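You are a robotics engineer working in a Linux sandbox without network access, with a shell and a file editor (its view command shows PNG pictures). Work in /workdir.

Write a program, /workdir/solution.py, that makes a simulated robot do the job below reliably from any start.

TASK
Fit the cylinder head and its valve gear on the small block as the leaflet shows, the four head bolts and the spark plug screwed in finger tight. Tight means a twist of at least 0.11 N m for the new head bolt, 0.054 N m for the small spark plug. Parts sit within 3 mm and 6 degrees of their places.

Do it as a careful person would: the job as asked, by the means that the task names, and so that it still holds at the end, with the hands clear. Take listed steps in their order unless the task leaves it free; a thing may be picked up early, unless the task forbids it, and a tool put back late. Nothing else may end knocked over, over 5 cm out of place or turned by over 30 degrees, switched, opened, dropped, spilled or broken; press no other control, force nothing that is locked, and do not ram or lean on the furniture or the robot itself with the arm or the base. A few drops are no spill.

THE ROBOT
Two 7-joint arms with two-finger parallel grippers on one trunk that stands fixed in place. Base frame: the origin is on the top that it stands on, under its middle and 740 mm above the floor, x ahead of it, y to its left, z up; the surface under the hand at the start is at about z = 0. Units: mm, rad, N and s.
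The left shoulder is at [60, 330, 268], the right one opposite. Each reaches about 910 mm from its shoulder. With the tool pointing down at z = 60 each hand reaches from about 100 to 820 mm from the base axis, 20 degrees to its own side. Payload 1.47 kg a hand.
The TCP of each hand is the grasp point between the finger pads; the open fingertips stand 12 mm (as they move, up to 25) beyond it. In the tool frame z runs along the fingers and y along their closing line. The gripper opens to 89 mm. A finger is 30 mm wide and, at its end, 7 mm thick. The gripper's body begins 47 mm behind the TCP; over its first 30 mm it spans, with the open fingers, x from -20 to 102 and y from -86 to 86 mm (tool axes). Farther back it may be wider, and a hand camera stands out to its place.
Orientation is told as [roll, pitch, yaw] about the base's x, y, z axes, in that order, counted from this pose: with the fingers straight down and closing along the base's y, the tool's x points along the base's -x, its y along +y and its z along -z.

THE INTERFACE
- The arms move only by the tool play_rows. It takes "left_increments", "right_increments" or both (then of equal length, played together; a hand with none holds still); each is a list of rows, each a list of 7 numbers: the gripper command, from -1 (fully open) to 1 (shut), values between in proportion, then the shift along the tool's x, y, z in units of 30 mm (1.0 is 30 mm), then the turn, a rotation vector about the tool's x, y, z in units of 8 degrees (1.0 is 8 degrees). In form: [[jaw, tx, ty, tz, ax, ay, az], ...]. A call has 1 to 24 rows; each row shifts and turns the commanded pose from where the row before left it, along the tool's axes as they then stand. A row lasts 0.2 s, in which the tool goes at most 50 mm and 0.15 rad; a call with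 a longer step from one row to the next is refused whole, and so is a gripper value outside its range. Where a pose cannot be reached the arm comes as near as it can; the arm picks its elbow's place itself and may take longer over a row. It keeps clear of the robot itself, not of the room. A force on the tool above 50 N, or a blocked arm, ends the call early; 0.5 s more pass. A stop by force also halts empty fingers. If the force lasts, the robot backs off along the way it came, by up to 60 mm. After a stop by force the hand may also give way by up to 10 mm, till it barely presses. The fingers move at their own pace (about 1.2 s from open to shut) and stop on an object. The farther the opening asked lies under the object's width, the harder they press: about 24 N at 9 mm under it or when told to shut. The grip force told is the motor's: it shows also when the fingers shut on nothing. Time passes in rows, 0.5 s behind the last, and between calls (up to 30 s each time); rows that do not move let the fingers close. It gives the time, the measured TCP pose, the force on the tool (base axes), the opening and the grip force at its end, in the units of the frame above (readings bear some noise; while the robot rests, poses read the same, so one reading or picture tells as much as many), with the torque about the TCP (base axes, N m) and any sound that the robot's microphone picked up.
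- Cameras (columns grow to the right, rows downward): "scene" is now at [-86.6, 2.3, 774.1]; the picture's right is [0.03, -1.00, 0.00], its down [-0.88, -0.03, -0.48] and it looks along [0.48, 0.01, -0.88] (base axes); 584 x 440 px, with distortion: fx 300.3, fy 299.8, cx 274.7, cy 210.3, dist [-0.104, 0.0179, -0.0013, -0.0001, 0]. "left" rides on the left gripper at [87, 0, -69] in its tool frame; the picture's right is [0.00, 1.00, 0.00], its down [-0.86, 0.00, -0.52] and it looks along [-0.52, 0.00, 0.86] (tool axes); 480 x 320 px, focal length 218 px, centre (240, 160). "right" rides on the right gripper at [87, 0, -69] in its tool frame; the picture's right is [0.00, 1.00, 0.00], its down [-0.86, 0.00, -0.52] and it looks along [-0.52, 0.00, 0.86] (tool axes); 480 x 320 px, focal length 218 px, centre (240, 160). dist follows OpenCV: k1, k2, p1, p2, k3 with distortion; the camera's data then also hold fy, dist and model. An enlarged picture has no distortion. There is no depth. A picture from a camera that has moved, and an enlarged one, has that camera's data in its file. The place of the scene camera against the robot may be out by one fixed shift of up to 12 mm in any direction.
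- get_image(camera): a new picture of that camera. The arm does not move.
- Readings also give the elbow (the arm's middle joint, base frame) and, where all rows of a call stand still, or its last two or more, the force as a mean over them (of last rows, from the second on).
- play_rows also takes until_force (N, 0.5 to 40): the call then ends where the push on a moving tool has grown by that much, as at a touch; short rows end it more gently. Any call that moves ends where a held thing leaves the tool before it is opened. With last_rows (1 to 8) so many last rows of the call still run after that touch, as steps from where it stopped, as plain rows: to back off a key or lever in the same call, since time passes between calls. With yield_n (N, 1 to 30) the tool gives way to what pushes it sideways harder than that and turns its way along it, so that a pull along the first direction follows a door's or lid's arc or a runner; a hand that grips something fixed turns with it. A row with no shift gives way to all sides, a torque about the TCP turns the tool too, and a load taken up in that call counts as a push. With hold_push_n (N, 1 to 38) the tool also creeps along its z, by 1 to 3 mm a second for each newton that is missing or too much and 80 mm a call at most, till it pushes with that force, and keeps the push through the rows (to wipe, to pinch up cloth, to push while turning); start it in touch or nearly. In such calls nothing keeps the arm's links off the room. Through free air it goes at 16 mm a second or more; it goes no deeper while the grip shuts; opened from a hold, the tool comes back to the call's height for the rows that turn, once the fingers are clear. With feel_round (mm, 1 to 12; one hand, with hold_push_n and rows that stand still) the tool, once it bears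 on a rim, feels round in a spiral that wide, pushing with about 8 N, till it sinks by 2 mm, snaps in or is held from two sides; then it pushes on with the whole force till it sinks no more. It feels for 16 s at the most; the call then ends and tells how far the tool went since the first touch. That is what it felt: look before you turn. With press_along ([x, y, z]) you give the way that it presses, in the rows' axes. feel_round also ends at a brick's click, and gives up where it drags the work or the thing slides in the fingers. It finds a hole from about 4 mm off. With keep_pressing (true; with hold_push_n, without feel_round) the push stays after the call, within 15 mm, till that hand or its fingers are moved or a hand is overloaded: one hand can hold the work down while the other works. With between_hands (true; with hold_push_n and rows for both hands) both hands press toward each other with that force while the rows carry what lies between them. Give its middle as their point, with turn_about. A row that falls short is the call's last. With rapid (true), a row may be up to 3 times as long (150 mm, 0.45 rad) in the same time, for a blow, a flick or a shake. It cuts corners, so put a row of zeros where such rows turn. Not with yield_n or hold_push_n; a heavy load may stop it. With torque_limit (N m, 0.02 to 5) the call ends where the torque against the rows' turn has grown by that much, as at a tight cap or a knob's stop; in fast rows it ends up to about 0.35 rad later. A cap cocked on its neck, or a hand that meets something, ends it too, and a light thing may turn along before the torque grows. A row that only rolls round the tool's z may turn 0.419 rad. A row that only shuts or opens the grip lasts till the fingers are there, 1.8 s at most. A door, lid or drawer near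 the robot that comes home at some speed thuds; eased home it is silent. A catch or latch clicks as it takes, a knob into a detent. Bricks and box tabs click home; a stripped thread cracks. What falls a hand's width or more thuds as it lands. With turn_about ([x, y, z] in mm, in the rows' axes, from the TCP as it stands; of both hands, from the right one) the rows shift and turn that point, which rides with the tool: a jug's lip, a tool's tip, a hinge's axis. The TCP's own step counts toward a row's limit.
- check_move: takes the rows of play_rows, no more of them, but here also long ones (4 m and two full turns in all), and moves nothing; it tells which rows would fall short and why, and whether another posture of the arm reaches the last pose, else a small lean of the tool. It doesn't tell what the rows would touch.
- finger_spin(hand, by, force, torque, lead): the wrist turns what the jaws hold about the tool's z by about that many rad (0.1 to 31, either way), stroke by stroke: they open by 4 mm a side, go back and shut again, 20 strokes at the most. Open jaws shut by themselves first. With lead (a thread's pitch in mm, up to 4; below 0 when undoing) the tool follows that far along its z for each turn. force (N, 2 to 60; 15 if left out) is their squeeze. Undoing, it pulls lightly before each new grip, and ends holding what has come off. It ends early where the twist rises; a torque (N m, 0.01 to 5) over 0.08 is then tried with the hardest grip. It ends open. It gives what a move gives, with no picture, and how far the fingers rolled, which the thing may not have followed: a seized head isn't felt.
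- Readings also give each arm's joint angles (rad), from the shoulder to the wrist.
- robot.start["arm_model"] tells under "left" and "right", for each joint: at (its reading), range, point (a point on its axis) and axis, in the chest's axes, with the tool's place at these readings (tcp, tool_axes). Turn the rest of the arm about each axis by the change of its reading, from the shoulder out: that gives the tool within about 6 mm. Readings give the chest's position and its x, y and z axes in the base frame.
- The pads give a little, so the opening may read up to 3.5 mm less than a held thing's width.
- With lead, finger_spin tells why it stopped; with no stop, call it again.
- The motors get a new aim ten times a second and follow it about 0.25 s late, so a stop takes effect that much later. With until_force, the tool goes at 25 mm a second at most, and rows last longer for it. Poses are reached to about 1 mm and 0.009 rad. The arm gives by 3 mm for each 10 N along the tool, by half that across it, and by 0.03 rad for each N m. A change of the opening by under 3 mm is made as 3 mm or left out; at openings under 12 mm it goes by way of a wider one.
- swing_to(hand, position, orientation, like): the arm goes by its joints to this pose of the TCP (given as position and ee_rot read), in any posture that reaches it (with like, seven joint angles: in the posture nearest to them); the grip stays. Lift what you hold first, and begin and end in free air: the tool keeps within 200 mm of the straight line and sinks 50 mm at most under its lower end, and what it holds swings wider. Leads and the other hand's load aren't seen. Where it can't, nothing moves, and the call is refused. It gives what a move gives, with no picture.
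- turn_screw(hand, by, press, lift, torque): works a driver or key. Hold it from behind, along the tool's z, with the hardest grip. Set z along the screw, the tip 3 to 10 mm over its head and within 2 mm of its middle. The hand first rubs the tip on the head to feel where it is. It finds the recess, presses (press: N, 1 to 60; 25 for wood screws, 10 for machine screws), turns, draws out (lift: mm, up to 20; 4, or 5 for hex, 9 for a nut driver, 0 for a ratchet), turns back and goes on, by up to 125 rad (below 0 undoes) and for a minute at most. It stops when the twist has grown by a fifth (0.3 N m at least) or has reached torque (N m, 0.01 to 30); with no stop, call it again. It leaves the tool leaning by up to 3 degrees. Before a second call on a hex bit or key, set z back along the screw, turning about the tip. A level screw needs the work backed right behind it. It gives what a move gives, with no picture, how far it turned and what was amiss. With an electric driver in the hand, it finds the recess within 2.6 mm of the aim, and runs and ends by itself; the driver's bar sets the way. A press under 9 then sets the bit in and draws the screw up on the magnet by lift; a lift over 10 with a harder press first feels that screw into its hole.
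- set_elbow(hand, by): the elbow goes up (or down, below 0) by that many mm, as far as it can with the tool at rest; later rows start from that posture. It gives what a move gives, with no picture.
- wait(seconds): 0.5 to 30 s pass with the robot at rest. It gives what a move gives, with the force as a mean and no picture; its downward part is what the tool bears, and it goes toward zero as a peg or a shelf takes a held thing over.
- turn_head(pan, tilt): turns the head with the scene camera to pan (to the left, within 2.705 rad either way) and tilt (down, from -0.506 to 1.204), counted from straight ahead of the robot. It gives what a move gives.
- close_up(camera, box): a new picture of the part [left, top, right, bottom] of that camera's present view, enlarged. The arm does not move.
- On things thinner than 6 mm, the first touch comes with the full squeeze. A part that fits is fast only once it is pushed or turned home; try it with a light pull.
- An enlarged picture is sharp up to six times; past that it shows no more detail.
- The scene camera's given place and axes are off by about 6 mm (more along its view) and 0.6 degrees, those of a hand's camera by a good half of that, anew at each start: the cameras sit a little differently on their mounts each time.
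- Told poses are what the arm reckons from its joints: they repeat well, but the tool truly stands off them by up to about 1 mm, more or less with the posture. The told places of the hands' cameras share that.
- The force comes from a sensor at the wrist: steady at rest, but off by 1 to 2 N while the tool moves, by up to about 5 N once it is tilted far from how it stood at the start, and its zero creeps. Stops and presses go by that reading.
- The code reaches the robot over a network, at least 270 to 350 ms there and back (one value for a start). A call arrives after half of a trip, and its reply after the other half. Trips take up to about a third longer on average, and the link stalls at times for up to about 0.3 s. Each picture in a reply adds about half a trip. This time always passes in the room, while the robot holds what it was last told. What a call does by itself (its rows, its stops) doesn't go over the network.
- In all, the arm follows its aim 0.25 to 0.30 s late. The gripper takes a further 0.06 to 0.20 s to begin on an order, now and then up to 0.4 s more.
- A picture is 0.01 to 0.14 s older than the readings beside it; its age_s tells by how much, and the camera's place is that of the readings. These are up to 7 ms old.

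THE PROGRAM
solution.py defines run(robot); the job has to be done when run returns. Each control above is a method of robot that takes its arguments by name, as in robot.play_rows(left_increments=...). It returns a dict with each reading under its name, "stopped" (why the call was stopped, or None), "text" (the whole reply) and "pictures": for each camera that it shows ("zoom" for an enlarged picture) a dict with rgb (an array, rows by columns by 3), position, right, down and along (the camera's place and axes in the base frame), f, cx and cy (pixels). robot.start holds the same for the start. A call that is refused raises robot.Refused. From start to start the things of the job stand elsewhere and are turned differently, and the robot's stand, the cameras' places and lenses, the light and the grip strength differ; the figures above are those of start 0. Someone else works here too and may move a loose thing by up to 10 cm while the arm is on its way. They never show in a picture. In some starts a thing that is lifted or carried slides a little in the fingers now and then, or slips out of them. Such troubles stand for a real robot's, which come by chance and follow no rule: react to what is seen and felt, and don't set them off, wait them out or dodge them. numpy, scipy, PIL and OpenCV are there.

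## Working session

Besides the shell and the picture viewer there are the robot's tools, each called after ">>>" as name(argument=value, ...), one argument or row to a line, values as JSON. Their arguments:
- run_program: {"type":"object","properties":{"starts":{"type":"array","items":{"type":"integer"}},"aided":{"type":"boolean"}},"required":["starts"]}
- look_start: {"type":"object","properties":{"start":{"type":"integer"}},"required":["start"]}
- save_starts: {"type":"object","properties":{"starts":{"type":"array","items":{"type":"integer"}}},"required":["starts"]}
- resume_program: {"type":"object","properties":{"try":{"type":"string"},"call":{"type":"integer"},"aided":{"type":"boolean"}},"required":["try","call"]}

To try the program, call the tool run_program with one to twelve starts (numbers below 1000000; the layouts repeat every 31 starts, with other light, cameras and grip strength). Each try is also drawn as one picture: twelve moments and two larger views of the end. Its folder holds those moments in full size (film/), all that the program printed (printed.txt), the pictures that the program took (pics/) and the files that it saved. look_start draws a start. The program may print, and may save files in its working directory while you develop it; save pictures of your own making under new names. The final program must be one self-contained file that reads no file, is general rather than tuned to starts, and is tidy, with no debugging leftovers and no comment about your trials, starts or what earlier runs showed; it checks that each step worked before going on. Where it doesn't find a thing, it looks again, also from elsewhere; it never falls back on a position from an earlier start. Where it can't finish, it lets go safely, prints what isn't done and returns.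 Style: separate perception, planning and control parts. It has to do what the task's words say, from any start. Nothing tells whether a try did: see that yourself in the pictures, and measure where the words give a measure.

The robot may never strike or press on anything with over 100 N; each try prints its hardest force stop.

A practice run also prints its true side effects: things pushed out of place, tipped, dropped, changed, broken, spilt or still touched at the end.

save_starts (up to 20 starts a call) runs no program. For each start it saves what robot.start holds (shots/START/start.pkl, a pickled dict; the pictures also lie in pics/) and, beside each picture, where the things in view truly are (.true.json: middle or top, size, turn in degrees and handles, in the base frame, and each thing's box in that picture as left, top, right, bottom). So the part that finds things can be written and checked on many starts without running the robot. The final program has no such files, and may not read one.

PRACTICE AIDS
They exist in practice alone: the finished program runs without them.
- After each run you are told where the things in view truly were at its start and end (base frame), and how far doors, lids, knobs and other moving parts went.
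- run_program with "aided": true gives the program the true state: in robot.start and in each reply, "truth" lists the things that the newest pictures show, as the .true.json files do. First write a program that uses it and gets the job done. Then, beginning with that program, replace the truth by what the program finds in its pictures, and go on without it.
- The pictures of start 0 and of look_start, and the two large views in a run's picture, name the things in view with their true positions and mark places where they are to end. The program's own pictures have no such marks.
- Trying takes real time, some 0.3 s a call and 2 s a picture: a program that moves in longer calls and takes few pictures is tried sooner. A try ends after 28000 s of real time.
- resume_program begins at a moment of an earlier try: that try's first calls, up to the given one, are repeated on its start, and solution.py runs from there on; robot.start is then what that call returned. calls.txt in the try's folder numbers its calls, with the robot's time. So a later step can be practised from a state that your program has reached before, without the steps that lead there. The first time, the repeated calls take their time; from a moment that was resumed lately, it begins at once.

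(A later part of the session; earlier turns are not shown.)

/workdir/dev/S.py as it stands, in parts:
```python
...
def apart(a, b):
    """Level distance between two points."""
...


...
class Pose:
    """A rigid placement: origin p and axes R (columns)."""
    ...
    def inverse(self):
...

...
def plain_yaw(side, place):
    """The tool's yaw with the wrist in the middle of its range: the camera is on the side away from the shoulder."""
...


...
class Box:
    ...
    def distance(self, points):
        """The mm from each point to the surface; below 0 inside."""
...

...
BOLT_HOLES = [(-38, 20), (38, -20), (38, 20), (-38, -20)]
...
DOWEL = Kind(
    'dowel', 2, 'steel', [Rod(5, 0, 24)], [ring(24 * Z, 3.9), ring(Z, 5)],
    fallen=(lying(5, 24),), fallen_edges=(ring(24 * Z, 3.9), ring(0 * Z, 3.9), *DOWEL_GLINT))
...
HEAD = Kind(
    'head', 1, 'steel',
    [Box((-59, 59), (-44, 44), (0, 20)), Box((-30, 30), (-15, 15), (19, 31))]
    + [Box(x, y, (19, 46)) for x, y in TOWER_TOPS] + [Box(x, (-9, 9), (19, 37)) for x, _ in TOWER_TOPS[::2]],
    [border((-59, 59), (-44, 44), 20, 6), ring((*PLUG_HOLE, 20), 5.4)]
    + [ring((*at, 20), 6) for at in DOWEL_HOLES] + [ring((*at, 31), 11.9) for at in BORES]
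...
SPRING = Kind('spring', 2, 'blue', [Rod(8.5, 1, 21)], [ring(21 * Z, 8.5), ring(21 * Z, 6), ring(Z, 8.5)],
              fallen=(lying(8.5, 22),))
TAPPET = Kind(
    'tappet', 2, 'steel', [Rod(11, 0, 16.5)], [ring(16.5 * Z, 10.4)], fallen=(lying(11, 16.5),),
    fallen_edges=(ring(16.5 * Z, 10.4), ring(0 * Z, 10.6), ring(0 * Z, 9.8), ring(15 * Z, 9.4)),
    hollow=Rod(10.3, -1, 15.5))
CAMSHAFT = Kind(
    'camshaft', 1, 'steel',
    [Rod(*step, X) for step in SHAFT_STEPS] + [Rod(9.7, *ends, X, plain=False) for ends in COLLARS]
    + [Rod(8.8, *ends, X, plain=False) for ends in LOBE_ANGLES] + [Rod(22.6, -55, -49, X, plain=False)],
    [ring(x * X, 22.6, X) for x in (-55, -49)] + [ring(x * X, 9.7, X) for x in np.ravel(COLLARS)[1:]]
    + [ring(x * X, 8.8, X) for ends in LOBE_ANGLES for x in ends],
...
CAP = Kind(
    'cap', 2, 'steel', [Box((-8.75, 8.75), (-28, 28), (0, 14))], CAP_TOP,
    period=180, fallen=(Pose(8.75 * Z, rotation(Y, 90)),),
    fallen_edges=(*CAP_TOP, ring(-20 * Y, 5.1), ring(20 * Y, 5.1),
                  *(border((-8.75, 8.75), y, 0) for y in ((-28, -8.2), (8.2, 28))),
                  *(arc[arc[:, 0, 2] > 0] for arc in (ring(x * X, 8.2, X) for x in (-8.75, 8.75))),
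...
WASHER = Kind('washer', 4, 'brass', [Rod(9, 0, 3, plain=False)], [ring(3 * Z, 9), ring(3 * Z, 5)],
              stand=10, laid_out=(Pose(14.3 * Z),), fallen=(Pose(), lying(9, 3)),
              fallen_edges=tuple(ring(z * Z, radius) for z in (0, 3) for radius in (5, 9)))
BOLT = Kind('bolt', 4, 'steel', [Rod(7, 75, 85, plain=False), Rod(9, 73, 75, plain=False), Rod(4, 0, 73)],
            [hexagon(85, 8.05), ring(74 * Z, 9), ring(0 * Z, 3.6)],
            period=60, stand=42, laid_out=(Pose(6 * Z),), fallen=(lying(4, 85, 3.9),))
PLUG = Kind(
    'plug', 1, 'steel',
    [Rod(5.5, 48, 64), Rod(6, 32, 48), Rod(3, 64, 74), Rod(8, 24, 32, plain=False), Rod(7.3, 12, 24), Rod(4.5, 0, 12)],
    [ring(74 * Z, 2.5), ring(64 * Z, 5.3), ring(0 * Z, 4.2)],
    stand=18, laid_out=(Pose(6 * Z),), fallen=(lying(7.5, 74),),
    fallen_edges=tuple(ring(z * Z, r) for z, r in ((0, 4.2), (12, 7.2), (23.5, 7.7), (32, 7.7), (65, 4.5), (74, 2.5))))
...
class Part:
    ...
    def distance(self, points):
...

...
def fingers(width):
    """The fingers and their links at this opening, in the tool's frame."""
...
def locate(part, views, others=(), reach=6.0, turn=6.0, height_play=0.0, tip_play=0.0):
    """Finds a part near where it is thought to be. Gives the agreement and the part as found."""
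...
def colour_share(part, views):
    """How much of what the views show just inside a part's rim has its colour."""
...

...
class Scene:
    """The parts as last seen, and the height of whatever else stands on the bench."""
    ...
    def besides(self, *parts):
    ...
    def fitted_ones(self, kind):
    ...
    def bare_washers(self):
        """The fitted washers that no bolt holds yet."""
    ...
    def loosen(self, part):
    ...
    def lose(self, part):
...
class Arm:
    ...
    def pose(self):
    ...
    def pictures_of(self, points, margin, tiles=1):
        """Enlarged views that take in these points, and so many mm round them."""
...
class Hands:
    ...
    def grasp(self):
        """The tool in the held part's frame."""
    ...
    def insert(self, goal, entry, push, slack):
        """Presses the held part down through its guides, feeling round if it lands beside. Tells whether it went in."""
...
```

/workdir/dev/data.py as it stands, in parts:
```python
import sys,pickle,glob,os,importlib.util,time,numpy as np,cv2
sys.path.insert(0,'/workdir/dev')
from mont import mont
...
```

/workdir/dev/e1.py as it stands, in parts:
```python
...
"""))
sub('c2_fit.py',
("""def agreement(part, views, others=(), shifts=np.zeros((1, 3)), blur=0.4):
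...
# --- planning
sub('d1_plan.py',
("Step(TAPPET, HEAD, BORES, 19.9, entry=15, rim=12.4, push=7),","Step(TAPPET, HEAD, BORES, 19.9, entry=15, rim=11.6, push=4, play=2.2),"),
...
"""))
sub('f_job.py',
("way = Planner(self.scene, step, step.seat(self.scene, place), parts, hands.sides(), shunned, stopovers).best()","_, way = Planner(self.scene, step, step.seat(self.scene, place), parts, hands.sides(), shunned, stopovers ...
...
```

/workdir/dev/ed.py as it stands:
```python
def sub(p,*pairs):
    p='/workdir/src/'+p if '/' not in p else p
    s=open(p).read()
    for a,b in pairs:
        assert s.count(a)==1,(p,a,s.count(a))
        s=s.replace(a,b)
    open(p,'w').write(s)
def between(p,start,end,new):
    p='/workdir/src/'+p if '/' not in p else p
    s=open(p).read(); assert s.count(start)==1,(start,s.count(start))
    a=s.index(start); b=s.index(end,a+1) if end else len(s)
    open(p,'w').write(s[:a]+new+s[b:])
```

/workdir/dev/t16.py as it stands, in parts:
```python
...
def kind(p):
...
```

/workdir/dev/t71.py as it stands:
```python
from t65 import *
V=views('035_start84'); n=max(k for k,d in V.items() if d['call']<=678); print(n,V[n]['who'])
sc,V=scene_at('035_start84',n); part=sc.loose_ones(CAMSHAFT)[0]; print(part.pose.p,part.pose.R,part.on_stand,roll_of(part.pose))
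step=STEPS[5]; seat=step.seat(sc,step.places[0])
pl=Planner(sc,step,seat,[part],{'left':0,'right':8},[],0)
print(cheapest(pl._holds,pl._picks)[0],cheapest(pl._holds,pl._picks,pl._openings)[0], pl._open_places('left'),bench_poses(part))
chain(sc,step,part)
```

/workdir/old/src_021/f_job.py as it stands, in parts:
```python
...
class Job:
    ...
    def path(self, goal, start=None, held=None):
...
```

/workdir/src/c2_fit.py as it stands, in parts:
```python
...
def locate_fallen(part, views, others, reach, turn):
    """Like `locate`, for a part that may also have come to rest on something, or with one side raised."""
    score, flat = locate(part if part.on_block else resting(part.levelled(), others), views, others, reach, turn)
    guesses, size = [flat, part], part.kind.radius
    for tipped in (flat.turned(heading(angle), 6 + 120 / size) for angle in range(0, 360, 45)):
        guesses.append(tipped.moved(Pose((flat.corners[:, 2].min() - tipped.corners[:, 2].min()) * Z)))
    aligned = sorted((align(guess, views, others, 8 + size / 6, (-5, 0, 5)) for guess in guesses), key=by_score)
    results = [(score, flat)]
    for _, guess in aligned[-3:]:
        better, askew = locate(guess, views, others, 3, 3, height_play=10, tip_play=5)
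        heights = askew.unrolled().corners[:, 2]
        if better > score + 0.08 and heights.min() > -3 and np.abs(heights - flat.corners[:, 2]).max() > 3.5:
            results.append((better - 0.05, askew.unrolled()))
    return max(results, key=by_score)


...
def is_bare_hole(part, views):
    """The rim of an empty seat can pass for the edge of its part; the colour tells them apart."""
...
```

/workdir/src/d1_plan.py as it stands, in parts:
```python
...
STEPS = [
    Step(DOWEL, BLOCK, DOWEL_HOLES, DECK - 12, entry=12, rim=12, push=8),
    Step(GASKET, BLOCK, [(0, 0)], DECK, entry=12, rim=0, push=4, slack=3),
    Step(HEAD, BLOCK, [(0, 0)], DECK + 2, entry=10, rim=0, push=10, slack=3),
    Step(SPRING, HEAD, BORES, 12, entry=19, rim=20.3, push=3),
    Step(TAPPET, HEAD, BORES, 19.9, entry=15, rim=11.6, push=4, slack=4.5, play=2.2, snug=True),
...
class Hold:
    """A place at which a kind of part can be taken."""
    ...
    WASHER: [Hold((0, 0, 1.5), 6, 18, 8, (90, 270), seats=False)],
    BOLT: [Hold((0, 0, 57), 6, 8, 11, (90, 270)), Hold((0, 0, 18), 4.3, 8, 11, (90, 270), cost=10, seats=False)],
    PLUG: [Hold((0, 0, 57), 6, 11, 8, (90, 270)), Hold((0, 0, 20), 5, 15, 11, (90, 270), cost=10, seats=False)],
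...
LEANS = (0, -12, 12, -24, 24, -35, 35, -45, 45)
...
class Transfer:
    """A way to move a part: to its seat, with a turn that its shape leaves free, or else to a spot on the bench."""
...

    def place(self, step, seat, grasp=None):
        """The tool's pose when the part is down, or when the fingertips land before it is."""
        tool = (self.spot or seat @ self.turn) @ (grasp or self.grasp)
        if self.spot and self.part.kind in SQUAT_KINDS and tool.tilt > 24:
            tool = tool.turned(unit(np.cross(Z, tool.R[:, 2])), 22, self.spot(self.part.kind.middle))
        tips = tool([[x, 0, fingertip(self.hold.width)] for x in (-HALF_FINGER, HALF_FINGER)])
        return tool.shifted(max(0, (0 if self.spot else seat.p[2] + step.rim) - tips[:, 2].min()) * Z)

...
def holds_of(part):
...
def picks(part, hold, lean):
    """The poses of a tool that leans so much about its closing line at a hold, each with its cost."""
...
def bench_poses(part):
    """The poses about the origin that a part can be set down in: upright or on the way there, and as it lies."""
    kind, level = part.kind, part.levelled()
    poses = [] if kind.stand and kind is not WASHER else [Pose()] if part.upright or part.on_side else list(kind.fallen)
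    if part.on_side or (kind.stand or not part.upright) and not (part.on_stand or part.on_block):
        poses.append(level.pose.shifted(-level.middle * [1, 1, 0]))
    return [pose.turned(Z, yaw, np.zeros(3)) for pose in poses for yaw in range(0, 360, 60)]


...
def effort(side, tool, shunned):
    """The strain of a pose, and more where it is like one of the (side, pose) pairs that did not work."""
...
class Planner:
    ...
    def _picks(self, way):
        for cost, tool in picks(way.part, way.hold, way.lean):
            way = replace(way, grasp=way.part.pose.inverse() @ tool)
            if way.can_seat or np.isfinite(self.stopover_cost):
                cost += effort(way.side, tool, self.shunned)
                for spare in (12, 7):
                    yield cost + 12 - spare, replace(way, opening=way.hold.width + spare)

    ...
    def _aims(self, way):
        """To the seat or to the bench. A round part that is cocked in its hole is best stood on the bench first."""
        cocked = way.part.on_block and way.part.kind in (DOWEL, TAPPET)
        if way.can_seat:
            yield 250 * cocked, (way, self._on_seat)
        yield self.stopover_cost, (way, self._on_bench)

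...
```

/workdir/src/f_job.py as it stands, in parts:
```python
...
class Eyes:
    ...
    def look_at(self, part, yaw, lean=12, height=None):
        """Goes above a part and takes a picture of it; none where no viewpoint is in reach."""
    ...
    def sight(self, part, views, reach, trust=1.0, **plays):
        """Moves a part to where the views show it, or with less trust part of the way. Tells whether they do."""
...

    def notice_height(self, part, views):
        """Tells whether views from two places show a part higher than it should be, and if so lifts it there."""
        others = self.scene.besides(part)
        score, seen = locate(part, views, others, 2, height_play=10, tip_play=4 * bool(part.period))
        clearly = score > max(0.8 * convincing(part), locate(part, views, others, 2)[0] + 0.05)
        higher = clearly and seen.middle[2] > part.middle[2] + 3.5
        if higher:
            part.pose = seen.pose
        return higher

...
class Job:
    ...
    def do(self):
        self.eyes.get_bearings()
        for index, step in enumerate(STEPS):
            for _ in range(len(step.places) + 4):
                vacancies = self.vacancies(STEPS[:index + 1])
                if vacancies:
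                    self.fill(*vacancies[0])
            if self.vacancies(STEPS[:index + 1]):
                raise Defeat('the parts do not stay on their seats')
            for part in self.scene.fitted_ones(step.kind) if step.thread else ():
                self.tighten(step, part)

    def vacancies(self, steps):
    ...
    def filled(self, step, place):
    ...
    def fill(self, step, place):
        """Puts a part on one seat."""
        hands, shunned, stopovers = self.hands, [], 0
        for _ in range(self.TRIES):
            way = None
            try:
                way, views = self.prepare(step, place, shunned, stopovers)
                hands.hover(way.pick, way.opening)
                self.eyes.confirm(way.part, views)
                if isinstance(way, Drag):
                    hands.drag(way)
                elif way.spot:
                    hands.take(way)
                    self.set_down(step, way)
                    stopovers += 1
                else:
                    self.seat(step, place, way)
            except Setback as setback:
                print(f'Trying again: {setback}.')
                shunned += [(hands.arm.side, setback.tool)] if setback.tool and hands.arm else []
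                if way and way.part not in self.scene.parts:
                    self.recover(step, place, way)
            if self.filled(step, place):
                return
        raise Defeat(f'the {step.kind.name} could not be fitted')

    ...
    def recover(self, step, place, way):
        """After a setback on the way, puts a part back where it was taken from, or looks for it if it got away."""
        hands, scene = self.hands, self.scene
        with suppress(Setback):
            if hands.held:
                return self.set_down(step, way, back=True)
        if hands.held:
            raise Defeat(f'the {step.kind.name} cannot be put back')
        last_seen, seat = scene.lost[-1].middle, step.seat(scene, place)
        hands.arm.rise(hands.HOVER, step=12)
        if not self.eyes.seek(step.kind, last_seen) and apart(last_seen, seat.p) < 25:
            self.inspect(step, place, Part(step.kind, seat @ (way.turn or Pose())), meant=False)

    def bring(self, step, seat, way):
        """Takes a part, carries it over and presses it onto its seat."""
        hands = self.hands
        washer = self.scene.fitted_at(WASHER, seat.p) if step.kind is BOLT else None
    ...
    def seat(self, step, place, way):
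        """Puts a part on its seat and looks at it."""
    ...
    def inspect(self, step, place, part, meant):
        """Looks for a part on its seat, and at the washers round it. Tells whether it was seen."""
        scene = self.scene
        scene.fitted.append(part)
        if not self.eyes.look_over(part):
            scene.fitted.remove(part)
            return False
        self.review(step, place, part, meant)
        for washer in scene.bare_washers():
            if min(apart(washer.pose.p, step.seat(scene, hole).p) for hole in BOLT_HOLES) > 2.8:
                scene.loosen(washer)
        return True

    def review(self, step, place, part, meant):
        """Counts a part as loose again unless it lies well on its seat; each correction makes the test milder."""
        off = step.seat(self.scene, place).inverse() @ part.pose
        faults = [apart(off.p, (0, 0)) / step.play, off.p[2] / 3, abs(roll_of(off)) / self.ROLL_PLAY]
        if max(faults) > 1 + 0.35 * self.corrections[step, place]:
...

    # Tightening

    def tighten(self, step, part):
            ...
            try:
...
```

```bash
cd /workdir; cat src/b1_kit.py; cat dev/t65.py dev/t50.py
```

```text
def line(a, b):
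    """Rows of (point, tangent) along a straight edge."""
    a, b = np.array(a, float), np.array(b, float)
    count = max(3, int(np.linalg.norm(b - a) / 1.6))
    shares = (np.arange(count)[:, None] + 0.5) / count
    return np.stack([a + shares * (b - a), np.tile(unit(b - a), (count, 1))], 1)


def ring(centre, radius, axis=Z):
    angles = np.linspace(0, 2 * np.pi, int(np.clip(5 * radius, 24, 64)), endpoint=False)[:, None]
    outward = np.cos(angles) * np.cross(axis, Y) + np.sin(angles) * Y
    return np.stack([centre + radius * outward, np.cross(axis, outward)], 1)


def border(x, y, z, corner=0.5):
    """The sides of a level rectangle that spans these ranges, without its rounded corners."""
    return np.vstack([line((x[0] + corner, at, z), (x[1] - corner, at, z)) for at in y]
                     + [line((at, y[0] + corner, z), (at, y[1] - corner, z)) for at in x])


def hexagon(z, radius):
    """A level hexagon with corners on the y axis."""
    corners = [radius * heading(angle) + z * Z for angle in range(30, 391, 60)]
    return np.vstack([line(a, b) for a, b in zip(corners, corners[1:])])


class Box:
    SKIN = 0.35

    def __init__(self, x, y, z):
        self.low, self.high = np.transpose([x, y, z]).astype(float)
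        self.corners = np.array([(a, b, c) for a in x for b in y for c in z], float)

    def _excess(self, points):
        return np.maximum(self.low - points, points - self.high)

    def distance(self, points):
        """The mm from each point to the surface; below 0 inside."""
        excess = self._excess(points)
        return np.linalg.norm(np.maximum(excess, 0), axis=-1) + np.minimum(excess.max(-1), 0)

    def surface(self, pitch):
        steps = [np.linspace(a, b, int(np.ceil((b - a) / pitch)) + 1) for a, b in zip(self.low, self.high)]
        points = np.stack(np.meshgrid(*steps), -1).reshape(-1, 3)
        return points[Box._excess(self, points).max(1) > -1e-6]

    def span(self, starts, ways):
        """Where rays enter and leave what lies under the skin."""
        meets = (np.array([[self.low + self.SKIN], [self.high - self.SKIN]]) - starts) / (ways + 1e-9)
        return meets.min(0).max(1), meets.max(0).min(1)

    def outline(self, eye):
        return []


class Rod(Box):
    """A cylinder along an axis, between two stations on it. A `plain` one has a smooth wall."""

    def __init__(self, radius, first, last, axis=Z, centre=(0, 0, 0), plain=True):
        self.radius, self.axis, self.plain = radius, axis, plain
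        self.ends = np.array([centre + first * axis, centre + last * axis], float)
        super().__init__(*(self.ends + radius * np.outer([-1, 1], 1 - axis)).T)
        self.corners = np.vstack([ring(end, radius, axis)[::2, 0] for end in self.ends])

    def _excess(self, points):
        radial = np.linalg.norm((points - self.ends[0]) * (1 - self.axis), axis=-1) - self.radius
        return np.stack([radial, super()._excess(points) @ self.axis], -1)

    def span(self, starts, ways):
        enters, leaves = super().span(starts, ways)
        starts, ways = (starts - self.ends[0]) * (1 - self.axis), ways * (1 - self.axis)
        a, b = (ways ** 2).sum(1) + 1e-9, (starts * ways).sum(1)
        root = np.sqrt(np.maximum(b ** 2 - a * ((starts ** 2).sum(1) - (self.radius - self.SKIN) ** 2), 0))
        return np.maximum(enters, (-b - root) / a), np.minimum(leaves, (-b + root) / a)

    def outline(self, eye):
        """The two lines along which the wall turns away from an eye."""
        across = np.cross(self.axis, unit(eye - self.ends.mean(0)))
        if not self.plain or np.linalg.norm(across) < 0.2:
            return []
        return [line(*(self.ends + side * self.radius * unit(across))) for side in (-1, 1)]


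def lobe(ends, angle, heel=8.8, reach=8.4, nose=4.5):
    """The solids and the edges of a cam lobe on the x axis, its nose so many degrees from z."""
    out, sine = rotation(X, angle) @ Z, (heel - nose) / reach
    flanks = [sine * out + side * np.sqrt(1 - sine ** 2) * np.cross(X, out) for side in (-1, 1)]
    edges = []
    for centre in np.outer(ends, X):
        back, front = ring(centre, heel, X), ring(centre + reach * out, nose, X)
        edges += [back[back[:, 0] @ out < sine * heel], front[front[:, 0] @ out > reach + sine * nose]]
        edges += [line(centre + heel * flank, centre + reach * out + nose * flank) for flank in flanks]
    middle = Rod((heel + nose) / 2, *ends, X, reach / 2 * out, plain=False)
    return [Rod(heel, *ends, X), middle, Rod(nose, *ends, X, reach * out)], edges


@dataclass(eq=False)
class Kind:
    """A kind of part in its own frame, in which z is up when the part is fitted."""
    name: str
    count: int
    material: str
    solids: list                    # its bulk, the piece that it is first known by ahead of the others
    edges: tuple = (np.zeros((0, 2, 3)),)       # its sharp edges
    period: float = 0.0             # the turn about z that leaves it alike; 0 for any
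    stand: float = 0.0              # the height of the rack that it is laid out on
    laid_out: tuple = (Pose(),)     # its usual poses over the bench
    fallen: tuple = ()              # the other poses that it can come to rest in
    fallen_edges: tuple = ()        # the edges that show in those poses, if they are others
    hollow: Box = None              # what is cut out of its underside

    def __post_init__(self):
        self.edges, self.fallen_edges = np.vstack(self.edges), np.vstack(self.fallen_edges or self.edges)
        self.corners = np.vstack([solid.corners for solid in self.solids])
        self.middle = (self.corners.min(0) + self.corners.max(0)) / 2
        self.radius = float(np.linalg.norm(self.corners - self.middle, axis=1).max())


def lying(radius, length, slope=0.0):
    """The pose of a round part on its side, with its lower end this far above the bench."""
    return Pose((0, length / 2, radius), rotation(X, 90 - slope))


DECK = 80.0
BOLT_HOLES = [(-38, 20), (38, -20), (38, 20), (-38, -20)]
DOWEL_HOLES = [(-45, 35), (24, -35)]
BORES = [(-14, 0), (14, 0)]
PLUG_HOLE = (0, -27)
TOWER_TOPS = [(x, y) for x in ((-46.75, -29.25), (29.25, 46.75)) for y in ((-28, -8), (8, 28))]
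SHAFT_STEPS = [(8, -45, -25.2), (6.5, -23.1, -16.2), (6.5, -5.8, 11.7), (6.5, 22.2, 29.1), (8, 31.3, 51.1)]
COLLARS = [(-49, -45), (-25.2, -23.1), (29.1, 31.3), (51.1, 55)]
LOBE_ANGLES = {(-16.2, -5.8): -48, (11.7, 22.2): 48}
CAP_TOP = [border((-8.75, 8.75), (-28, 28), 14), ring((0, -20, 14), 5.1), ring((0, 20, 14), 5.1)]
DOWEL_GLINT = [line((x, 4.9, 2), (x, 4.9, 22)) for x in (-1.1, 1.1)]      # along its top as it lies
PLATE = Box((-98, 98), (-64, 64), (0, 8))
LETTERING = Box((-24, 24), (-64, -47), (0, 24))

BLOCK = Kind(
    'block', 1, 'plate',
    [PLATE, Box((-62, 62), (-47, 47), (8, DECK))]
    + [Rod(9, 8, 16, centre=(x, y, 0), plain=False) for x in (-85, 85) for y in (-50, 50)],
    [border((-59, 59), (-44, 44), DECK, 6), ring((0, 0, DECK), 26)]
    + [ring((*at, DECK), 5.1) for at in BOLT_HOLES] + [ring((*at, DECK), 5.5) for at in DOWEL_HOLES],
    period=360)
DOWEL = Kind(
    'dowel', 2, 'steel', [Rod(5, 0, 24)], [ring(24 * Z, 3.9), ring(Z, 5)],
    fallen=(lying(5, 24),), fallen_edges=(ring(24 * Z, 3.9), ring(0 * Z, 3.9), *DOWEL_GLINT))
GASKET = Kind(
    'gasket', 1, 'orange', [Box((-59, 59), (-44, 44), (0, 2))],
    [border((-59, 59), (-44, 44), 2, 6), ring(2 * Z, 26)]
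    + [ring((*at, 2), 5.1) for at in BOLT_HOLES] + [ring((*at, 2), 6) for at in DOWEL_HOLES],
    period=360, stand=6, laid_out=(Pose(14 * Z),), fallen=(Pose(),))
HEAD = Kind(
    'head', 1, 'steel',
    [Box((-59, 59), (-44, 44), (0, 20)), Box((-30, 30), (-15, 15), (19, 31))]
    + [Box(x, y, (19, 46)) for x, y in TOWER_TOPS] + [Box(x, (-9, 9), (19, 37)) for x, _ in TOWER_TOPS[::2]],
    [border((-59, 59), (-44, 44), 20, 6), ring((*PLUG_HOLE, 20), 5.4)]
    + [ring((*at, 20), 6) for at in DOWEL_HOLES] + [ring((*at, 31), 11.9) for at in BORES]
    + [ring((*at, 46), 5.1) for at in BOLT_HOLES] + [border(x, y, 46) for x, y in TOWER_TOPS],
    period=360)
SPRING = Kind('spring', 2, 'blue', [Rod(8.5, 1, 21)], [ring(21 * Z, 8.5), ring(21 * Z, 6), ring(Z, 8.5)],
              fallen=(lying(8.5, 22),))
TAPPET = Kind(
    'tappet', 2, 'steel', [Rod(11, 0, 16.5)], [ring(16.5 * Z, 10.4)], fallen=(lying(11, 16.5),),
    fallen_edges=(ring(16.5 * Z, 10.4), ring(0 * Z, 10.6), ring(0 * Z, 9.8), ring(15 * Z, 9.4)),
    hollow=Rod(10.3, -1, 15.5))
CAMSHAFT = Kind(
    'camshaft', 1, 'steel',
    [Rod(*step, X) for step in SHAFT_STEPS] + [Rod(9.7, *ends, X, plain=False) for ends in COLLARS]
    + [Rod(8.8, *ends, X, plain=False) for ends in LOBE_ANGLES] + [Rod(22.6, -55, -49, X, plain=False)],
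    [ring(x * X, 22.6, X) for x in (-55, -49)] + [ring(x * X, 9.7, X) for x in np.ravel(COLLARS)[1:]]
    + [ring(x * X, 8.8, X) for ends in LOBE_ANGLES for x in ends],
    period=360, stand=16, laid_out=(Pose(16.6 * Z, rotation(Y, 7.0)), Pose(26 * Z)))
LOBES = [Kind('lobe', 1, 'steel', *lobe(ends, angle)) for ends, angle in LOBE_ANGLES.items()]
CAP = Kind(
    'cap', 2, 'steel', [Box((-8.75, 8.75), (-28, 28), (0, 14))], CAP_TOP,
    period=180, fallen=(Pose(8.75 * Z, rotation(Y, 90)),),
    fallen_edges=(*CAP_TOP, ring(-20 * Y, 5.1), ring(20 * Y, 5.1),
                  *(border((-8.75, 8.75), y, 0) for y in ((-28, -8.2), (8.2, 28))),
                  *(arc[arc[:, 0, 2] > 0] for arc in (ring(x * X, 8.2, X) for x in (-8.75, 8.75))),
                  *(line((x, y, 0), (x, y, 14)) for x in (-8.5, 8.5) for y in (-27.7, 27.7))),
    hollow=Rod(8.8, -10, 10, X))
WASHER = Kind('washer', 4, 'brass', [Rod(9, 0, 3, plain=False)], [ring(3 * Z, 9), ring(3 * Z, 5)],
              stand=10, laid_out=(Pose(14.3 * Z),), fallen=(Pose(), lying(9, 3)),
              fallen_edges=tuple(ring(z * Z, radius) for z in (0, 3) for radius in (5, 9)))
BOLT = Kind('bolt', 4, 'steel', [Rod(7, 75, 85, plain=False), Rod(9, 73, 75, plain=False), Rod(4, 0, 73)],
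            [hexagon(85, 8.05), ring(74 * Z, 9), ring(0 * Z, 3.6)],
            period=60, stand=42, laid_out=(Pose(6 * Z),), fallen=(lying(4, 85, 3.9),))
PLUG = Kind(
    'plug', 1, 'steel',
    [Rod(5.5, 48, 64), Rod(6, 32, 48), Rod(3, 64, 74), Rod(8, 24, 32, plain=False), Rod(7.3, 12, 24), Rod(4.5, 0, 12)],
    [ring(74 * Z, 2.5), ring(64 * Z, 5.3), ring(0 * Z, 4.2)],
    stand=18, laid_out=(Pose(6 * Z),), fallen=(lying(7.5, 74),),
    fallen_edges=tuple(ring(z * Z, r) for z, r in ((0, 4.2), (12, 7.2), (23.5, 7.7), (32, 7.7), (65, 4.5), (74, 2.5))))
WIDE_KINDS = (HEAD, GASKET, CAMSHAFT, CAP)
SQUAT_KINDS = (TAPPET, CAP, WASHER)     # let go aslant or a little above the bench, these still fall flat
LOOSE_KINDS = (*WIDE_KINDS, TAPPET, SPRING, WASHER, BOLT, PLUG, DOWEL)


@dataclass(eq=False)
class Part:
    kind: Kind
    pose: Pose

    @property
    def middle(self):
        return self.pose(self.kind.middle)

    @property
    def corners(self):
        return self.pose(self.kind.corners)

    @property
    def period(self):
        """The turn about the vertical that leaves it alike; 0 for any."""
        return 360 if self.pose.tilt > 30 else self.kind.period

    @property
    def upright(self):
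        return self.pose.R[2, 2] > 0.87

    @property
    def on_stand(self):
        return self.kind.stand > 0 and self.upright and abs(self.pose.p[2] - self.kind.laid_out[-1].p[2]) < 4

    @property
    def on_side(self):
        return self.kind is not CAMSHAFT and self.pose.tilt > 30

    @property
    def on_block(self):
        return self.middle[2] > DECK - 15

    def outline(self, eye):
        """Points and tangents of its edges and round walls for an eye, leaving out what is sunk in its rack."""
        own_eye = self.pose.inverse()(eye)
        edges = self.kind.edges if self.upright else self.kind.fallen_edges
        rows = np.vstack([edges] + [row for solid in self.kind.solids for row in solid.outline(own_eye)])
        points, tangents = self.pose(rows[:, 0]), rows[:, 1] @ self.pose.R.T
        above = (points[:, 2] > self.kind.stand) | (not self.on_stand)
        return points[above], tangents[above]

    def hides(self, points, eye):
        inverse = self.pose.inverse()
        rays = inverse(points), unit(inverse(eye) - inverse(points))
        enters, leaves = np.maximum(np.swapaxes([solid.span(*rays) for solid in self.kind.solids], 0, 1), 0)
        first, last = self.kind.hollow.span(*rays) if self.kind.hollow else (np.inf, 0)
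        return np.any((leaves > enters) & ((first > enters) | (last < leaves)), 0)

    def distance(self, points):
        own = self.pose.inverse()(points)
        return np.min([solid.distance(own) for solid in self.kind.solids], 0)

    def overlaps(self, other):
        core = self.pose(np.vstack([(solid.corners + solid.corners.mean(0)) / 2 for solid in self.kind.solids]))
        return min(self.distance(other.middle), other.distance(self.middle), np.quantile(other.distance(core), 0.2)) < 0

    def moved(self, by):
        return Part(self.kind, by @ self.pose)

    def turned(self, axis, angle):
        return Part(self.kind, self.pose.turned(axis, angle, self.middle))

    def unrolled(self):
        """A round part on its side looks alike however it is rolled; this is the roll that has its x axis level."""
        if not self.on_side or self.kind in WIDE_KINDS:
            return self
        R = self.pose.R
        return self.turned(R[:, 2], bearing([R[2, 1], -R[2, 0]]))

    def levelled(self):
        """The part as it would lie on the bare bench, in the nearest of the poses that it can rest in."""
        rests = self.kind.fallen + (() if self.kind.stand else self.kind.laid_out)
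        up = max((sign * self.pose.R @ rest.R[2] for rest in rests for sign in (1, -1)), key=Z.dot, default=Z)
        part = self.turned(unit(np.cross(up, Z)), np.degrees(np.arccos(min(up[2], 1))))
        return part.moved(Pose(-part.corners[:, 2].min() * Z))


@lru_cache(maxsize=None)
def fingers(width):
    """The fingers and their links at this opening, in the tool's frame."""
    tip, half = fingertip(width), width / 2
    pieces = [(HALF_FINGER, half, half + 7, tip - 9, tip), (HALF_FINGER, half, half + 13.5, tip - 45, tip - 8),
              (17, half, half + 28, tip - 56, tip - 44), (17, half, half + 39, tip - 62, tip - 53),
              (20, 0, half + 48, -77, tip - 61)]
    solids = [Box((-x, x), sorted((sign * a, sign * b)), z) for x, a, b, *z in pieces for sign in (-1, 1)]
    return Kind('fingers', 1, '', solids)


POSTS = [Part(Kind('mast', 1, '', [Rod(50, 0, 260)]), Pose(MAST))] + [
    Part(Kind('foot', 2, '', [Rod(50, 0, 260), Rod(63, 0, 12)]), Pose(shoulder)) for shoulder in SHOULDER.values()]
HAND_BODY = [Box((-37, 37), (-50, 50), (-130, -65)), Box((-55, -33), (-30, 30), (-125, -80)),
             Box((37, 106), (-24, 24), (-100, -60))]
HAND_CORNERS = np.vstack([solid.surface(30) for solid in fingers(40).solids + HAND_BODY])


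@lru_cache(maxsize=None)
def hand_points(width):
    """Points all over the hand at this opening, in the tool's frame."""
    solids = fingers(width).solids
    groups = (solids[:4], 5), (solids[4:], 12), (HAND_BODY, 20)
    return np.vstack([solid.surface(pitch) for group, pitch in groups for solid in group])
from t50 import *
def chain(sc,step,part,n=0):
    for i in range(6):
        w=say(sc,step,part,n=n)
        if w is None: break
        if isinstance(w,Drag): part.pose=part.pose.shifted(w.by*w.share); part.pose=resting(part.levelled(),sc.parts).pose
        elif w.spot: part.pose=w.spot; n+=1
        else: break
C=[('034_start53',266,CAMSHAFT),('034_start67',136,SPRING),('034_start70',158,SPRING),('034_start63',116,SPRING),('034_start63',525,BOLT),('034_start54',328,PLUG),('034_start73',414,BOLT),('034_start54',357,PLUG)]
if __name__=='__main__':
  for run,n,K in C[int(sys.argv[1])::2]:
    sc,V=scene_at(run,min(n,max(views(run))))
    if K is SPRING and run[-2:] in ('67','70'):
        n=min(n,max(V)); n0={'67':135,'70':157}[run[-2:]]; sc,V=scene_at(run,n0); sc.lost=[Part(K,Pose())]; sc.take_in(K,search_work(K,[vw(V[k]) for k in range(n0-2,n0+1)],sc.parts)); part=sc.loose_ones(K)[-1]
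    else:
        vs=[vw(V[k]) for k in range(n-2,n+1)]; part=min(sc.loose_ones(K),key=lambda p:np.linalg.norm(vs[0].project(p.middle)-(240,160)))
        s,p=locate_fallen(part,vs,sc.besides(part),8,12); part.pose=p.pose; print('score',round(s,2))
    step=next(s for s in STEPS if s.kind is K); print(run,K.name,part.middle.round(),round(part.pose.tilt),flush=True)
    chain(sc,step,part)
from sw import *
def scene_at(run,n):
    f=f'/tmp/sc_{run}.pkl'
    if not os.path.exists(f):
        vs,tr,block,V=sweep_of(run); sc=Scene(); sc.block=block; sc.clutter|=True; sc.take_stock(vs); pickle.dump((sc.clutter,sc.relief),open(f,'wb'))
    V=views(run); sc=Scene(); sc.clutter,sc.relief=pickle.load(open(f,'rb')); ps=vw(V[n]).parts
    sc.block=ps[0]; sc.fitted=[p for p in ps[1:] if p.on_block]; sc.loose=[p for p in ps[1:] if not p.on_block]
    return sc,V
def say(sc,step,part,place=None,n=0):
    t=time.time(); seat=step.seat(sc,place or step.places[-1]); w=plan_move(sc,step,seat,[part],{'left':0,'right':8},[],n)
    if w is None: print('  none',f'{time.time()-t:.0f}s')
    elif isinstance(w,Drag): print('  drag',w.side,w.by.round(),w.share,'tilt',round(w.pick.tilt),'crowd',round(crowding(sc,w.pick,0,[part])),f'{time.time()-t:.0f}s')
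    else: print('  way',w.side,'hold',holds_of(part).index(w.hold),'lean',w.lean,'crowd',round(crowding(sc,w.pick,w.opening,[part])),w.spot and (w.spot.p.round(),round(w.spot.tilt)),f'{time.time()-t:.0f}s')
    return w
if __name__=='__main__':
  for run,n,K,rng in (('032_start39',316,WASHER,None),('032_start38',417,BOLT,None),('032_start47',465,TAPPET,None),('032_start18',1478,SPRING,None),('032_start38',119,SPRING,None),('032_start34',76,DOWEL,range(65,73)),('032_start45',485,HEAD,range(477,485)),('032_start43',118,GASKET,-1),('032_start34',402,HEAD,-1))[int(sys.argv[1])::2]:
    if run=='032_start39': 
        sc,V=scene_at(run,315); sc.loose.append(Part(WASHER,Pose((450,-180,0))))
    else: sc,V=scene_at(run,n)
    if rng==-1: sc.lost=[Part(K,Pose())]; sc.take_in(K,search_work(K,[vw(V[k]) for k in range(n-2,n+1)],sc.parts))
    elif rng: sc.lost=[Part(K,Pose())]; sc.find_missing(K,[vw(V[k]) for k in rng])
    part=sc.loose_ones(K)[-1]; step=next(s for s in STEPS if s.kind is K); print(run,K.name,part.middle.round(),round(part.pose.tilt))
    for i in range(4):
        w=say(sc,step,part,n=i)
        if w is None: break
        if isinstance(w,Drag): part.pose=part.pose.shifted(w.by*w.share)
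        elif w.spot: part.pose=w.spot
        else: break
```

```bash
cd /workdir; cat > /tmp/e36.py <<'EOF'
import sys; sys.path.insert(0,'/workdir/dev')
from ed import *
sub('d1_plan.py',
("""    if part.on_side or (kind.stand or not part.upright) and not (part.on_stand or part.on_block):
        poses.append(""",
"""    strayed = (kind.stand or not part.upright) and not part.on_stand
    if part.on_side or (strayed or kind is CAMSHAFT) and not part.on_block:
        poses.append("""),
("""        \"\"\"To the seat or to the bench. A round part that is cocked in its hole is best stood on the bench first.\"\"\"
        cocked = way.part.on_block and way.part.kind in (DOWEL, TAPPET)
""",
"""        \"\"\"To the seat or to the bench. A round part that is cocked in its hole is best stood on the bench first.\"\"\"
        cocked = way.part.on_block and way.part.kind in (DOWEL, TAPPET)
        rolls_away = way.part.on_stand and way.part.kind is CAMSHAFT
"""),
("yield self.stopover_cost, (way, self._on_bench)","yield self.stopover_cost + 500 * rolls_away, (way, self._on_bench)"),
("""    def place(self, step, seat, grasp=None):
""",
"""    @property
    def pinch_room(self):
        \"\"\"The mm between the shut fingers and whatever of the part is wider than the piece that they hold.\"\"\"
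        corners = self.grasp.inverse()(self.part.kind.corners)
        wider = corners[abs(corners[:, 1]) > self.hold.width / 2 + 1.5]
        return Part(fingers(self.hold.width), Pose()).distance(wider).min(initial=30)

    def place(self, step, seat, grasp=None):
"""),
("""                cost += effort(way.side, tool, self.shunned)
""",
"""                cost += effort(way.side, tool, self.shunned) + 15 * max(0, 2.5 - way.pinch_room) * way.part.on_side
"""))
sub('c2_fit.py',
("""        if better > score + 0.08 and heights.min() > -3 and np.abs(heights - flat.corners[:, 2]).max() > 3.5:
""",
"""        supported = -3 < heights.min() < flat.corners[:, 2].min() + 25
        if better > score + 0.08 and supported and np.abs(heights - flat.corners[:, 2]).max() > 3.5:
"""))
sub('f_job.py',
("range(len(step.places) + 4)","range(len(step.places) + 8)"),
("""            if self.filled(step, place):
                return
""","""            if self.filled(step, place) or self.vacancies(STEPS[:STEPS.index(step)]):
                return
"""),
("""        \"\"\"Puts a part on one seat.\"\"\"
""","""        \"\"\"Puts a part on one seat, unless an earlier step comes undone meanwhile.\"\"\"
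"""),
("""    def notice_height(self, part, views):
""","""    def look_over_washers(self):
        \"\"\"Looks for the washers that no bolt holds yet, after something may have fallen on them.\"\"\"
        arm, scene = self.hands.arm, self.scene
        head = scene.fitted_ones(HEAD)[0]
        if self.look_at(head, plain_yaw(arm.side, head.middle), height=190):
            for washer in scene.bare_washers():
                views = arm.pictures_of(washer.corners, 22)
                self.sight(washer, views, 20)
                if is_bare_hole(washer, views):
                    scene.loosen(washer)
                    scene.lose(washer)

    def notice_height(self, part, views):
"""),
("""            self.inspect(step, place, Part(step.kind, seat @ (way.turn or Pose())), meant=False)
""","""            self.inspect(step, place, Part(step.kind, seat @ (way.turn or Pose())), meant=False)
        if scene.bare_washers():
            self.eyes.look_over_washers()
            self.review_washers()
"""),
("""        self.review(step, place, part, meant)
        for washer in scene.bare_washers():
            if min(apart(washer.pose.p, step.seat(scene, hole).p) for hole in BOLT_HOLES) > 2.8:
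                scene.loosen(washer)
        return True
""","""        self.review(step, place, part, meant)
        self.review_washers()
        return True
"""),
("""    # Tightening
""","""    def review_washers(self):
        \"\"\"Counts a washer as loose again that has been moved off its hole.\"\"\"
        scene = self.scene
        for washer in scene.bare_washers():
            own = scene.fitted_ones(HEAD)[0].pose.inverse()(washer.pose.p)
            if min(apart(own, hole) for hole in BOLT_HOLES) > 2.8:
                scene.loosen(washer)

    # Tightening
"""))
EOF
python3 /tmp/e36.py; awk 'length>120' src/*.py; python3 dev/data.py dev/x_log.py; cd dev; cat sw.py | head -40; time python3 t71.py
cat > t72.py <<'EOF'
from t50 import *
for K in (BOLT,PLUG,DOWEL,SPRING,TAPPET,CAP,WASHER):
    part=Part(K,K.fallen[-1])
    for hi,hold in enumerate(holds_of(part)):
        out=[]
        for lean in LEANS:
            for cost,tool in picks(part,hold,lean):
                w=Transfer('left',part,hold,lean,part.pose.inverse()@tool)
                if K is BOLT and hi==0 and tool.R[0,1]>0: print(lean,round(cost,1),w.grasp.p.round(),round(w.pinch_room,1),w.can_seat)
                out.append(w.pinch_room)
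        print(K.name,hi,np.round([min(out),max(out)],1))
EOF
python3 t72.py
```

```text
from data import *
from S import *
def sweep_of(run):
    V=views(run); cams={}
    for d in V.values():
        if 'calibrate' not in d['who'] and 'sweep_bench' not in d['who'] and d['side'] not in cams: cams[d['side']]=Camera(Pose(**d['mount']),d['wood'])
    for d in V.values():
        if d['wood'] is not None and d['side'] not in cams: cams[d['side']]=Camera(Pose(),d['wood'])
    out=[]; truth={}
    for d in V.values():
        if 'get_bearings' in d['who']:
            for t in d['truth']: truth[t['name'],tuple(t['centre'])]=t
            if 'sweep_bench' in d['who']: v=vw(d); v.camera=cams[d['side']]; out.append(v)
        else: block=mkpart(d['parts'][0]); break
    return out,list(truth.values()),block,V
213 ['look_over', 'inspect', 'seat', 'fill']
[148.71 209.81  26.  ] [[ 0.54  0.84  0.  ]
 [-0.84  0.54  0.  ]
 [ 0.    0.    1.  ]] True 0.0
10.558846804658614 51.62068597367506 [(np.float64(48.13154643404458), array([ 160., -180.,    0.])), (np.float64(49.14421796845683), array([520., 580.,   0.])), (np.float64(54.47418903995788), array([420., 620.,   0.])), (np.float64(61.558793866041796), array([ 240., -240.,    0.]))] [<S.Pose object at 0x7ff94a88c6b0>, <S.Pose object at 0x7ff94a88d910>, <S.Pose object at 0x7ff94a88daf0>, <S.Pose object at 0x7ff94a88d670>, <S.Pose object at 0x7ff94a88e210>, <S.Pose object at 0x7ff94a88cd70>]
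  way left hold 3 lean 0 crowd 8 (array([520., 580.,  23.]), 0) 5s
  way left hold 0 lean 0 crowd 0 None 0s
0 0.0 [ 0. 19. 58.] 0.5 False
0 1.9 [ 0. 18. 64.] -3.6 False
0 7.6 [ 0. 18. 69.] -3.6 False
0 7.6 [ 0. 19. 47.] 11.5 False
0 1.9 [ 0. 19. 53.] 6.0 False
-12 4.1 [ 0. 22. 53.] 1.4 False
-12 3.5 [ 0. 21. 59.] -2.6 False
-12 7.9 [ 0. 21. 64.] -2.7 False
-12 19.7 [ 0. 22. 43.] 12.1 False
-12 9.5 [ 0. 22. 48.] 6.7 False
12 4.1 [ 0. 21. 64.] -2.0 False
12 9.5 [ 0. 21. 69.] -3.3 False
12 19.7 [ 0. 20. 74.] -3.0 False
12 7.9 [ 0. 22. 53.] 8.4 False
12 3.5 [ 0. 21. 58.] 3.1 False
-24 15.5 [ 0. 23. 49.] 1.9 False
-24 8.1 [ 0. 23. 54.] -2.0 False
-24 8.7 [ 0. 23. 59.] -3.3 False
24 15.5 [ 0. 22. 69.] -3.3 False
24 8.7 [ 0. 23. 59.] 5.0 False
24 8.1 [ 0. 22. 64.] 0.5 False
-35 14.3 [ 0. 23. 49.] 1.7 False
-35 9.8 [ 0. 23. 53.] -0.8 False
35 9.8 [ 0. 22. 64.] 1.9 False
35 14.3 [ 0. 22. 68.] -1.6 False
-45 10.9 [ 0. 23. 49.] 2.9 False
45 10.9 [ 0. 21. 68.] -1.1 True
bolt 0 [-3.6 12.1]
bolt 1 [23.8 30. ]
plug 0 [ 0.7 18.2]
plug 1 [30. 30.]
dowel 0 [30. 30.]
dowel 1 [30. 30.]
spring 0 [30. 30.]
spring 1 [30. 30.]
tappet 0 [30. 30.]
tappet 1 [30. 30.]
cap 0 [30. 30.]
washer 0 [30. 30.]
real	0m7.143s
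user	0m7.067s
sys	0m0.157s
```

```bash
cd /workdir; cat > /tmp/e37.py <<'EOF'
import sys; sys.path.insert(0,'/workdir/dev')
from ed import *
sub('d1_plan.py',
("15 * max(0, 2.5 - way.pinch_room)","25 * max(0, 1 - way.pinch_room)"),
("BOLT: [Hold((0, 0, 57), 6, 8, 11, (90, 270))","BOLT: [Hold((0, 0, 55), 6, 8, 11, (90, 270))"))
EOF
python3 /tmp/e37.py; python3 dev/data.py dev/x_log.py; cd dev; python3 t72.py | grep -E "True|^0 |^-?12 "; (python3 t65.py 0 > /tmp/a.txt 2>&1 &  python3 t65.py 1 > /tmp/b.txt 2>&1; wait); cat /tmp/a.txt /tmp/b.txt
```

```text
0 0.0 [ 0. 19. 56.] 2.5 False
0 1.9 [ 0. 18. 62.] -2.9 False
0 7.6 [ 0. 18. 67.] -3.6 False
0 7.6 [ 0. 19. 45.] 13.5 False
0 1.9 [ 0. 19. 51.] 8.0 False
-12 4.1 [ 0. 22. 51.] 3.4 False
-12 3.5 [ 0. 21. 57.] -1.8 False
-12 7.9 [ 0. 21. 62.] -2.7 False
-12 19.7 [ 0. 22. 41.] 14.1 False
-12 9.5 [ 0. 22. 46.] 8.7 False
12 4.1 [ 0. 21. 62.] -0.2 False
12 9.5 [ 0. 21. 67.] -3.3 False
12 19.7 [ 0. 20. 72.] -3.1 False
12 7.9 [ 0. 22. 51.] 10.3 False
12 3.5 [ 0. 21. 56.] 5.0 False
45 10.9 [ 0. 21. 66.] 0.2 True
score 0.42
034_start53 camshaft [147. 210.  21.] 28
  way left hold 3 lean 0 crowd 10 (array([460., 620.,  21.]), 28) 7s
  way left hold 0 lean -24 crowd 0 None 2s
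034_start70 spring [334. -15. 121.] 90
  way left hold 1 lean 0 crowd 17 (array([184., -50.,   8.]), 90) 10s
  way left hold 0 lean 45 crowd 12 (array([180.,  80.,   0.]), 0) 10s
  way left hold 0 lean 0 crowd 0 None 1s
score 0.58
034_start63 bolt [ 436. -340.    7.] 86
  way right hold 1 lean 0 crowd 19 (array([139., -17.,   4.]), 86) 1s
  way left hold 0 lean 45 crowd 10 None 0s
score 0.62
034_start73 bolt [ 318. -197.   19.] 81
  drag right [-99. -15.   0.] 1.0 tilt 35 crowd 12 22s
  way right hold 0 lean 0 crowd 10 (array([185.,  41.,   4.]), 86) 2s
  way left hold 0 lean 45 crowd 10 None 0s
034_start67 spring [275. 245. 108.] 90
  way left hold 0 lean 0 crowd 115 (array([194., -89.,   8.]), 90) 12s
  way left hold 0 lean 45 crowd 12 (array([ 260., -160.,    0.]), 0) 14s
  way left hold 0 lean 0 crowd 0 None 1s
score 0.51
034_start63 spring [ 283. -179.    8.] 90
  way left hold 0 lean 0 crowd 12 (array([174.,  51.,   8.]), 90) 10s
  way left hold 0 lean 45 crowd 12 (array([220., 120.,   0.]), 0) 13s
  way left hold 0 lean 0 crowd 0 None 1s
score 0.51
034_start54 plug [ 375. -195.   16.] 90
  drag left [97. 53.  0.] 1.0 tilt 12 crowd 30 14s
  way left hold 0 lean 0 crowd 31 (array([ 159., -157.,    8.]), 90) 3s
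  way left hold 0 lean 45 crowd 8 None 1s
score 0.41
034_start54 plug [159.  42.   8.] 90
  way left hold 0 lean 45 crowd 8 None 4s
```

```bash
cd /workdir/dev; cat > t73.py <<'EOF'
from t50 import *
import glob
for run in sys.argv[1:]:
    V=views(run); out=[]
    for n,d in V.items():
        if d['who'][:2]==['look_at','look_over']:
            v=vw(d); ps=v.parts; sc=Scene(); sc.block=ps[0]; sc.fitted=[p for p in ps[1:] if p.on_block]
            if len(sc.fitted_ones(WASHER))<4: continue
            for w in sc.bare_washers():
                s,p=locate(w,[v],sc.besides(w),20,6)
                out.append((round(s,2),round(apart(p.middle,w.middle),1),round(float(colour_share(p,[v])),2)))
    o=np.array(out); print(run,len(o),o.min(0),o.max(0),flush=True)
EOF
(python3 t73.py 033_start33 033_start36 033_start40 033_start41 > /tmp/a.txt 2>&1 & python3 t73.py 033_start42 033_start44 033_start46 033_start48 > /tmp/b.txt 2>&1; wait); cat /tmp/a.txt /tmp/b.txt; ls ../runs | grep 033
```

```text
Traceback (most recent call last):
  File "/workdir/dev/t73.py", line 4, in <module>
    V=views(run); out=[]
  File "/workdir/dev/data.py", line 53, in views
    f=open((glob.glob(f'/workdir/runs/{run}/views.pkl') or glob.glob(f'/workdir/runs/{run}*/views.pkl'))[0],'rb'); out={}
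           ~~~~~~~~~~~~~~~~~~~~~~~~~~~~~~~~~~~~~~~~~~~~~~~~~~~~~~~~~~~~~~~~~~~~~~~~~~~~~~~~~~~~~~~~~~~~~^^^
IndexError: list index out of range
Traceback (most recent call last):
  File "/workdir/dev/t73.py", line 4, in <module>
    V=views(run); out=[]
  File "/workdir/dev/data.py", line 53, in views
    f=open((glob.glob(f'/workdir/runs/{run}/views.pkl') or glob.glob(f'/workdir/runs/{run}*/views.pkl'))[0],'rb'); out={}
           ~~~~~~~~~~~~~~~~~~~~~~~~~~~~~~~~~~~~~~~~~~~~~~~~~~~~~~~~~~~~~~~~~~~~~~~~~~~~~~~~~~~~~~~~~~~~~^^^
IndexError: list index out of range
033_start21
033_start22
033_start23
033_start24
033_start25
033_start26
033_start27
033_start28
033_start29
033_start30
033_start41
033_start48
```

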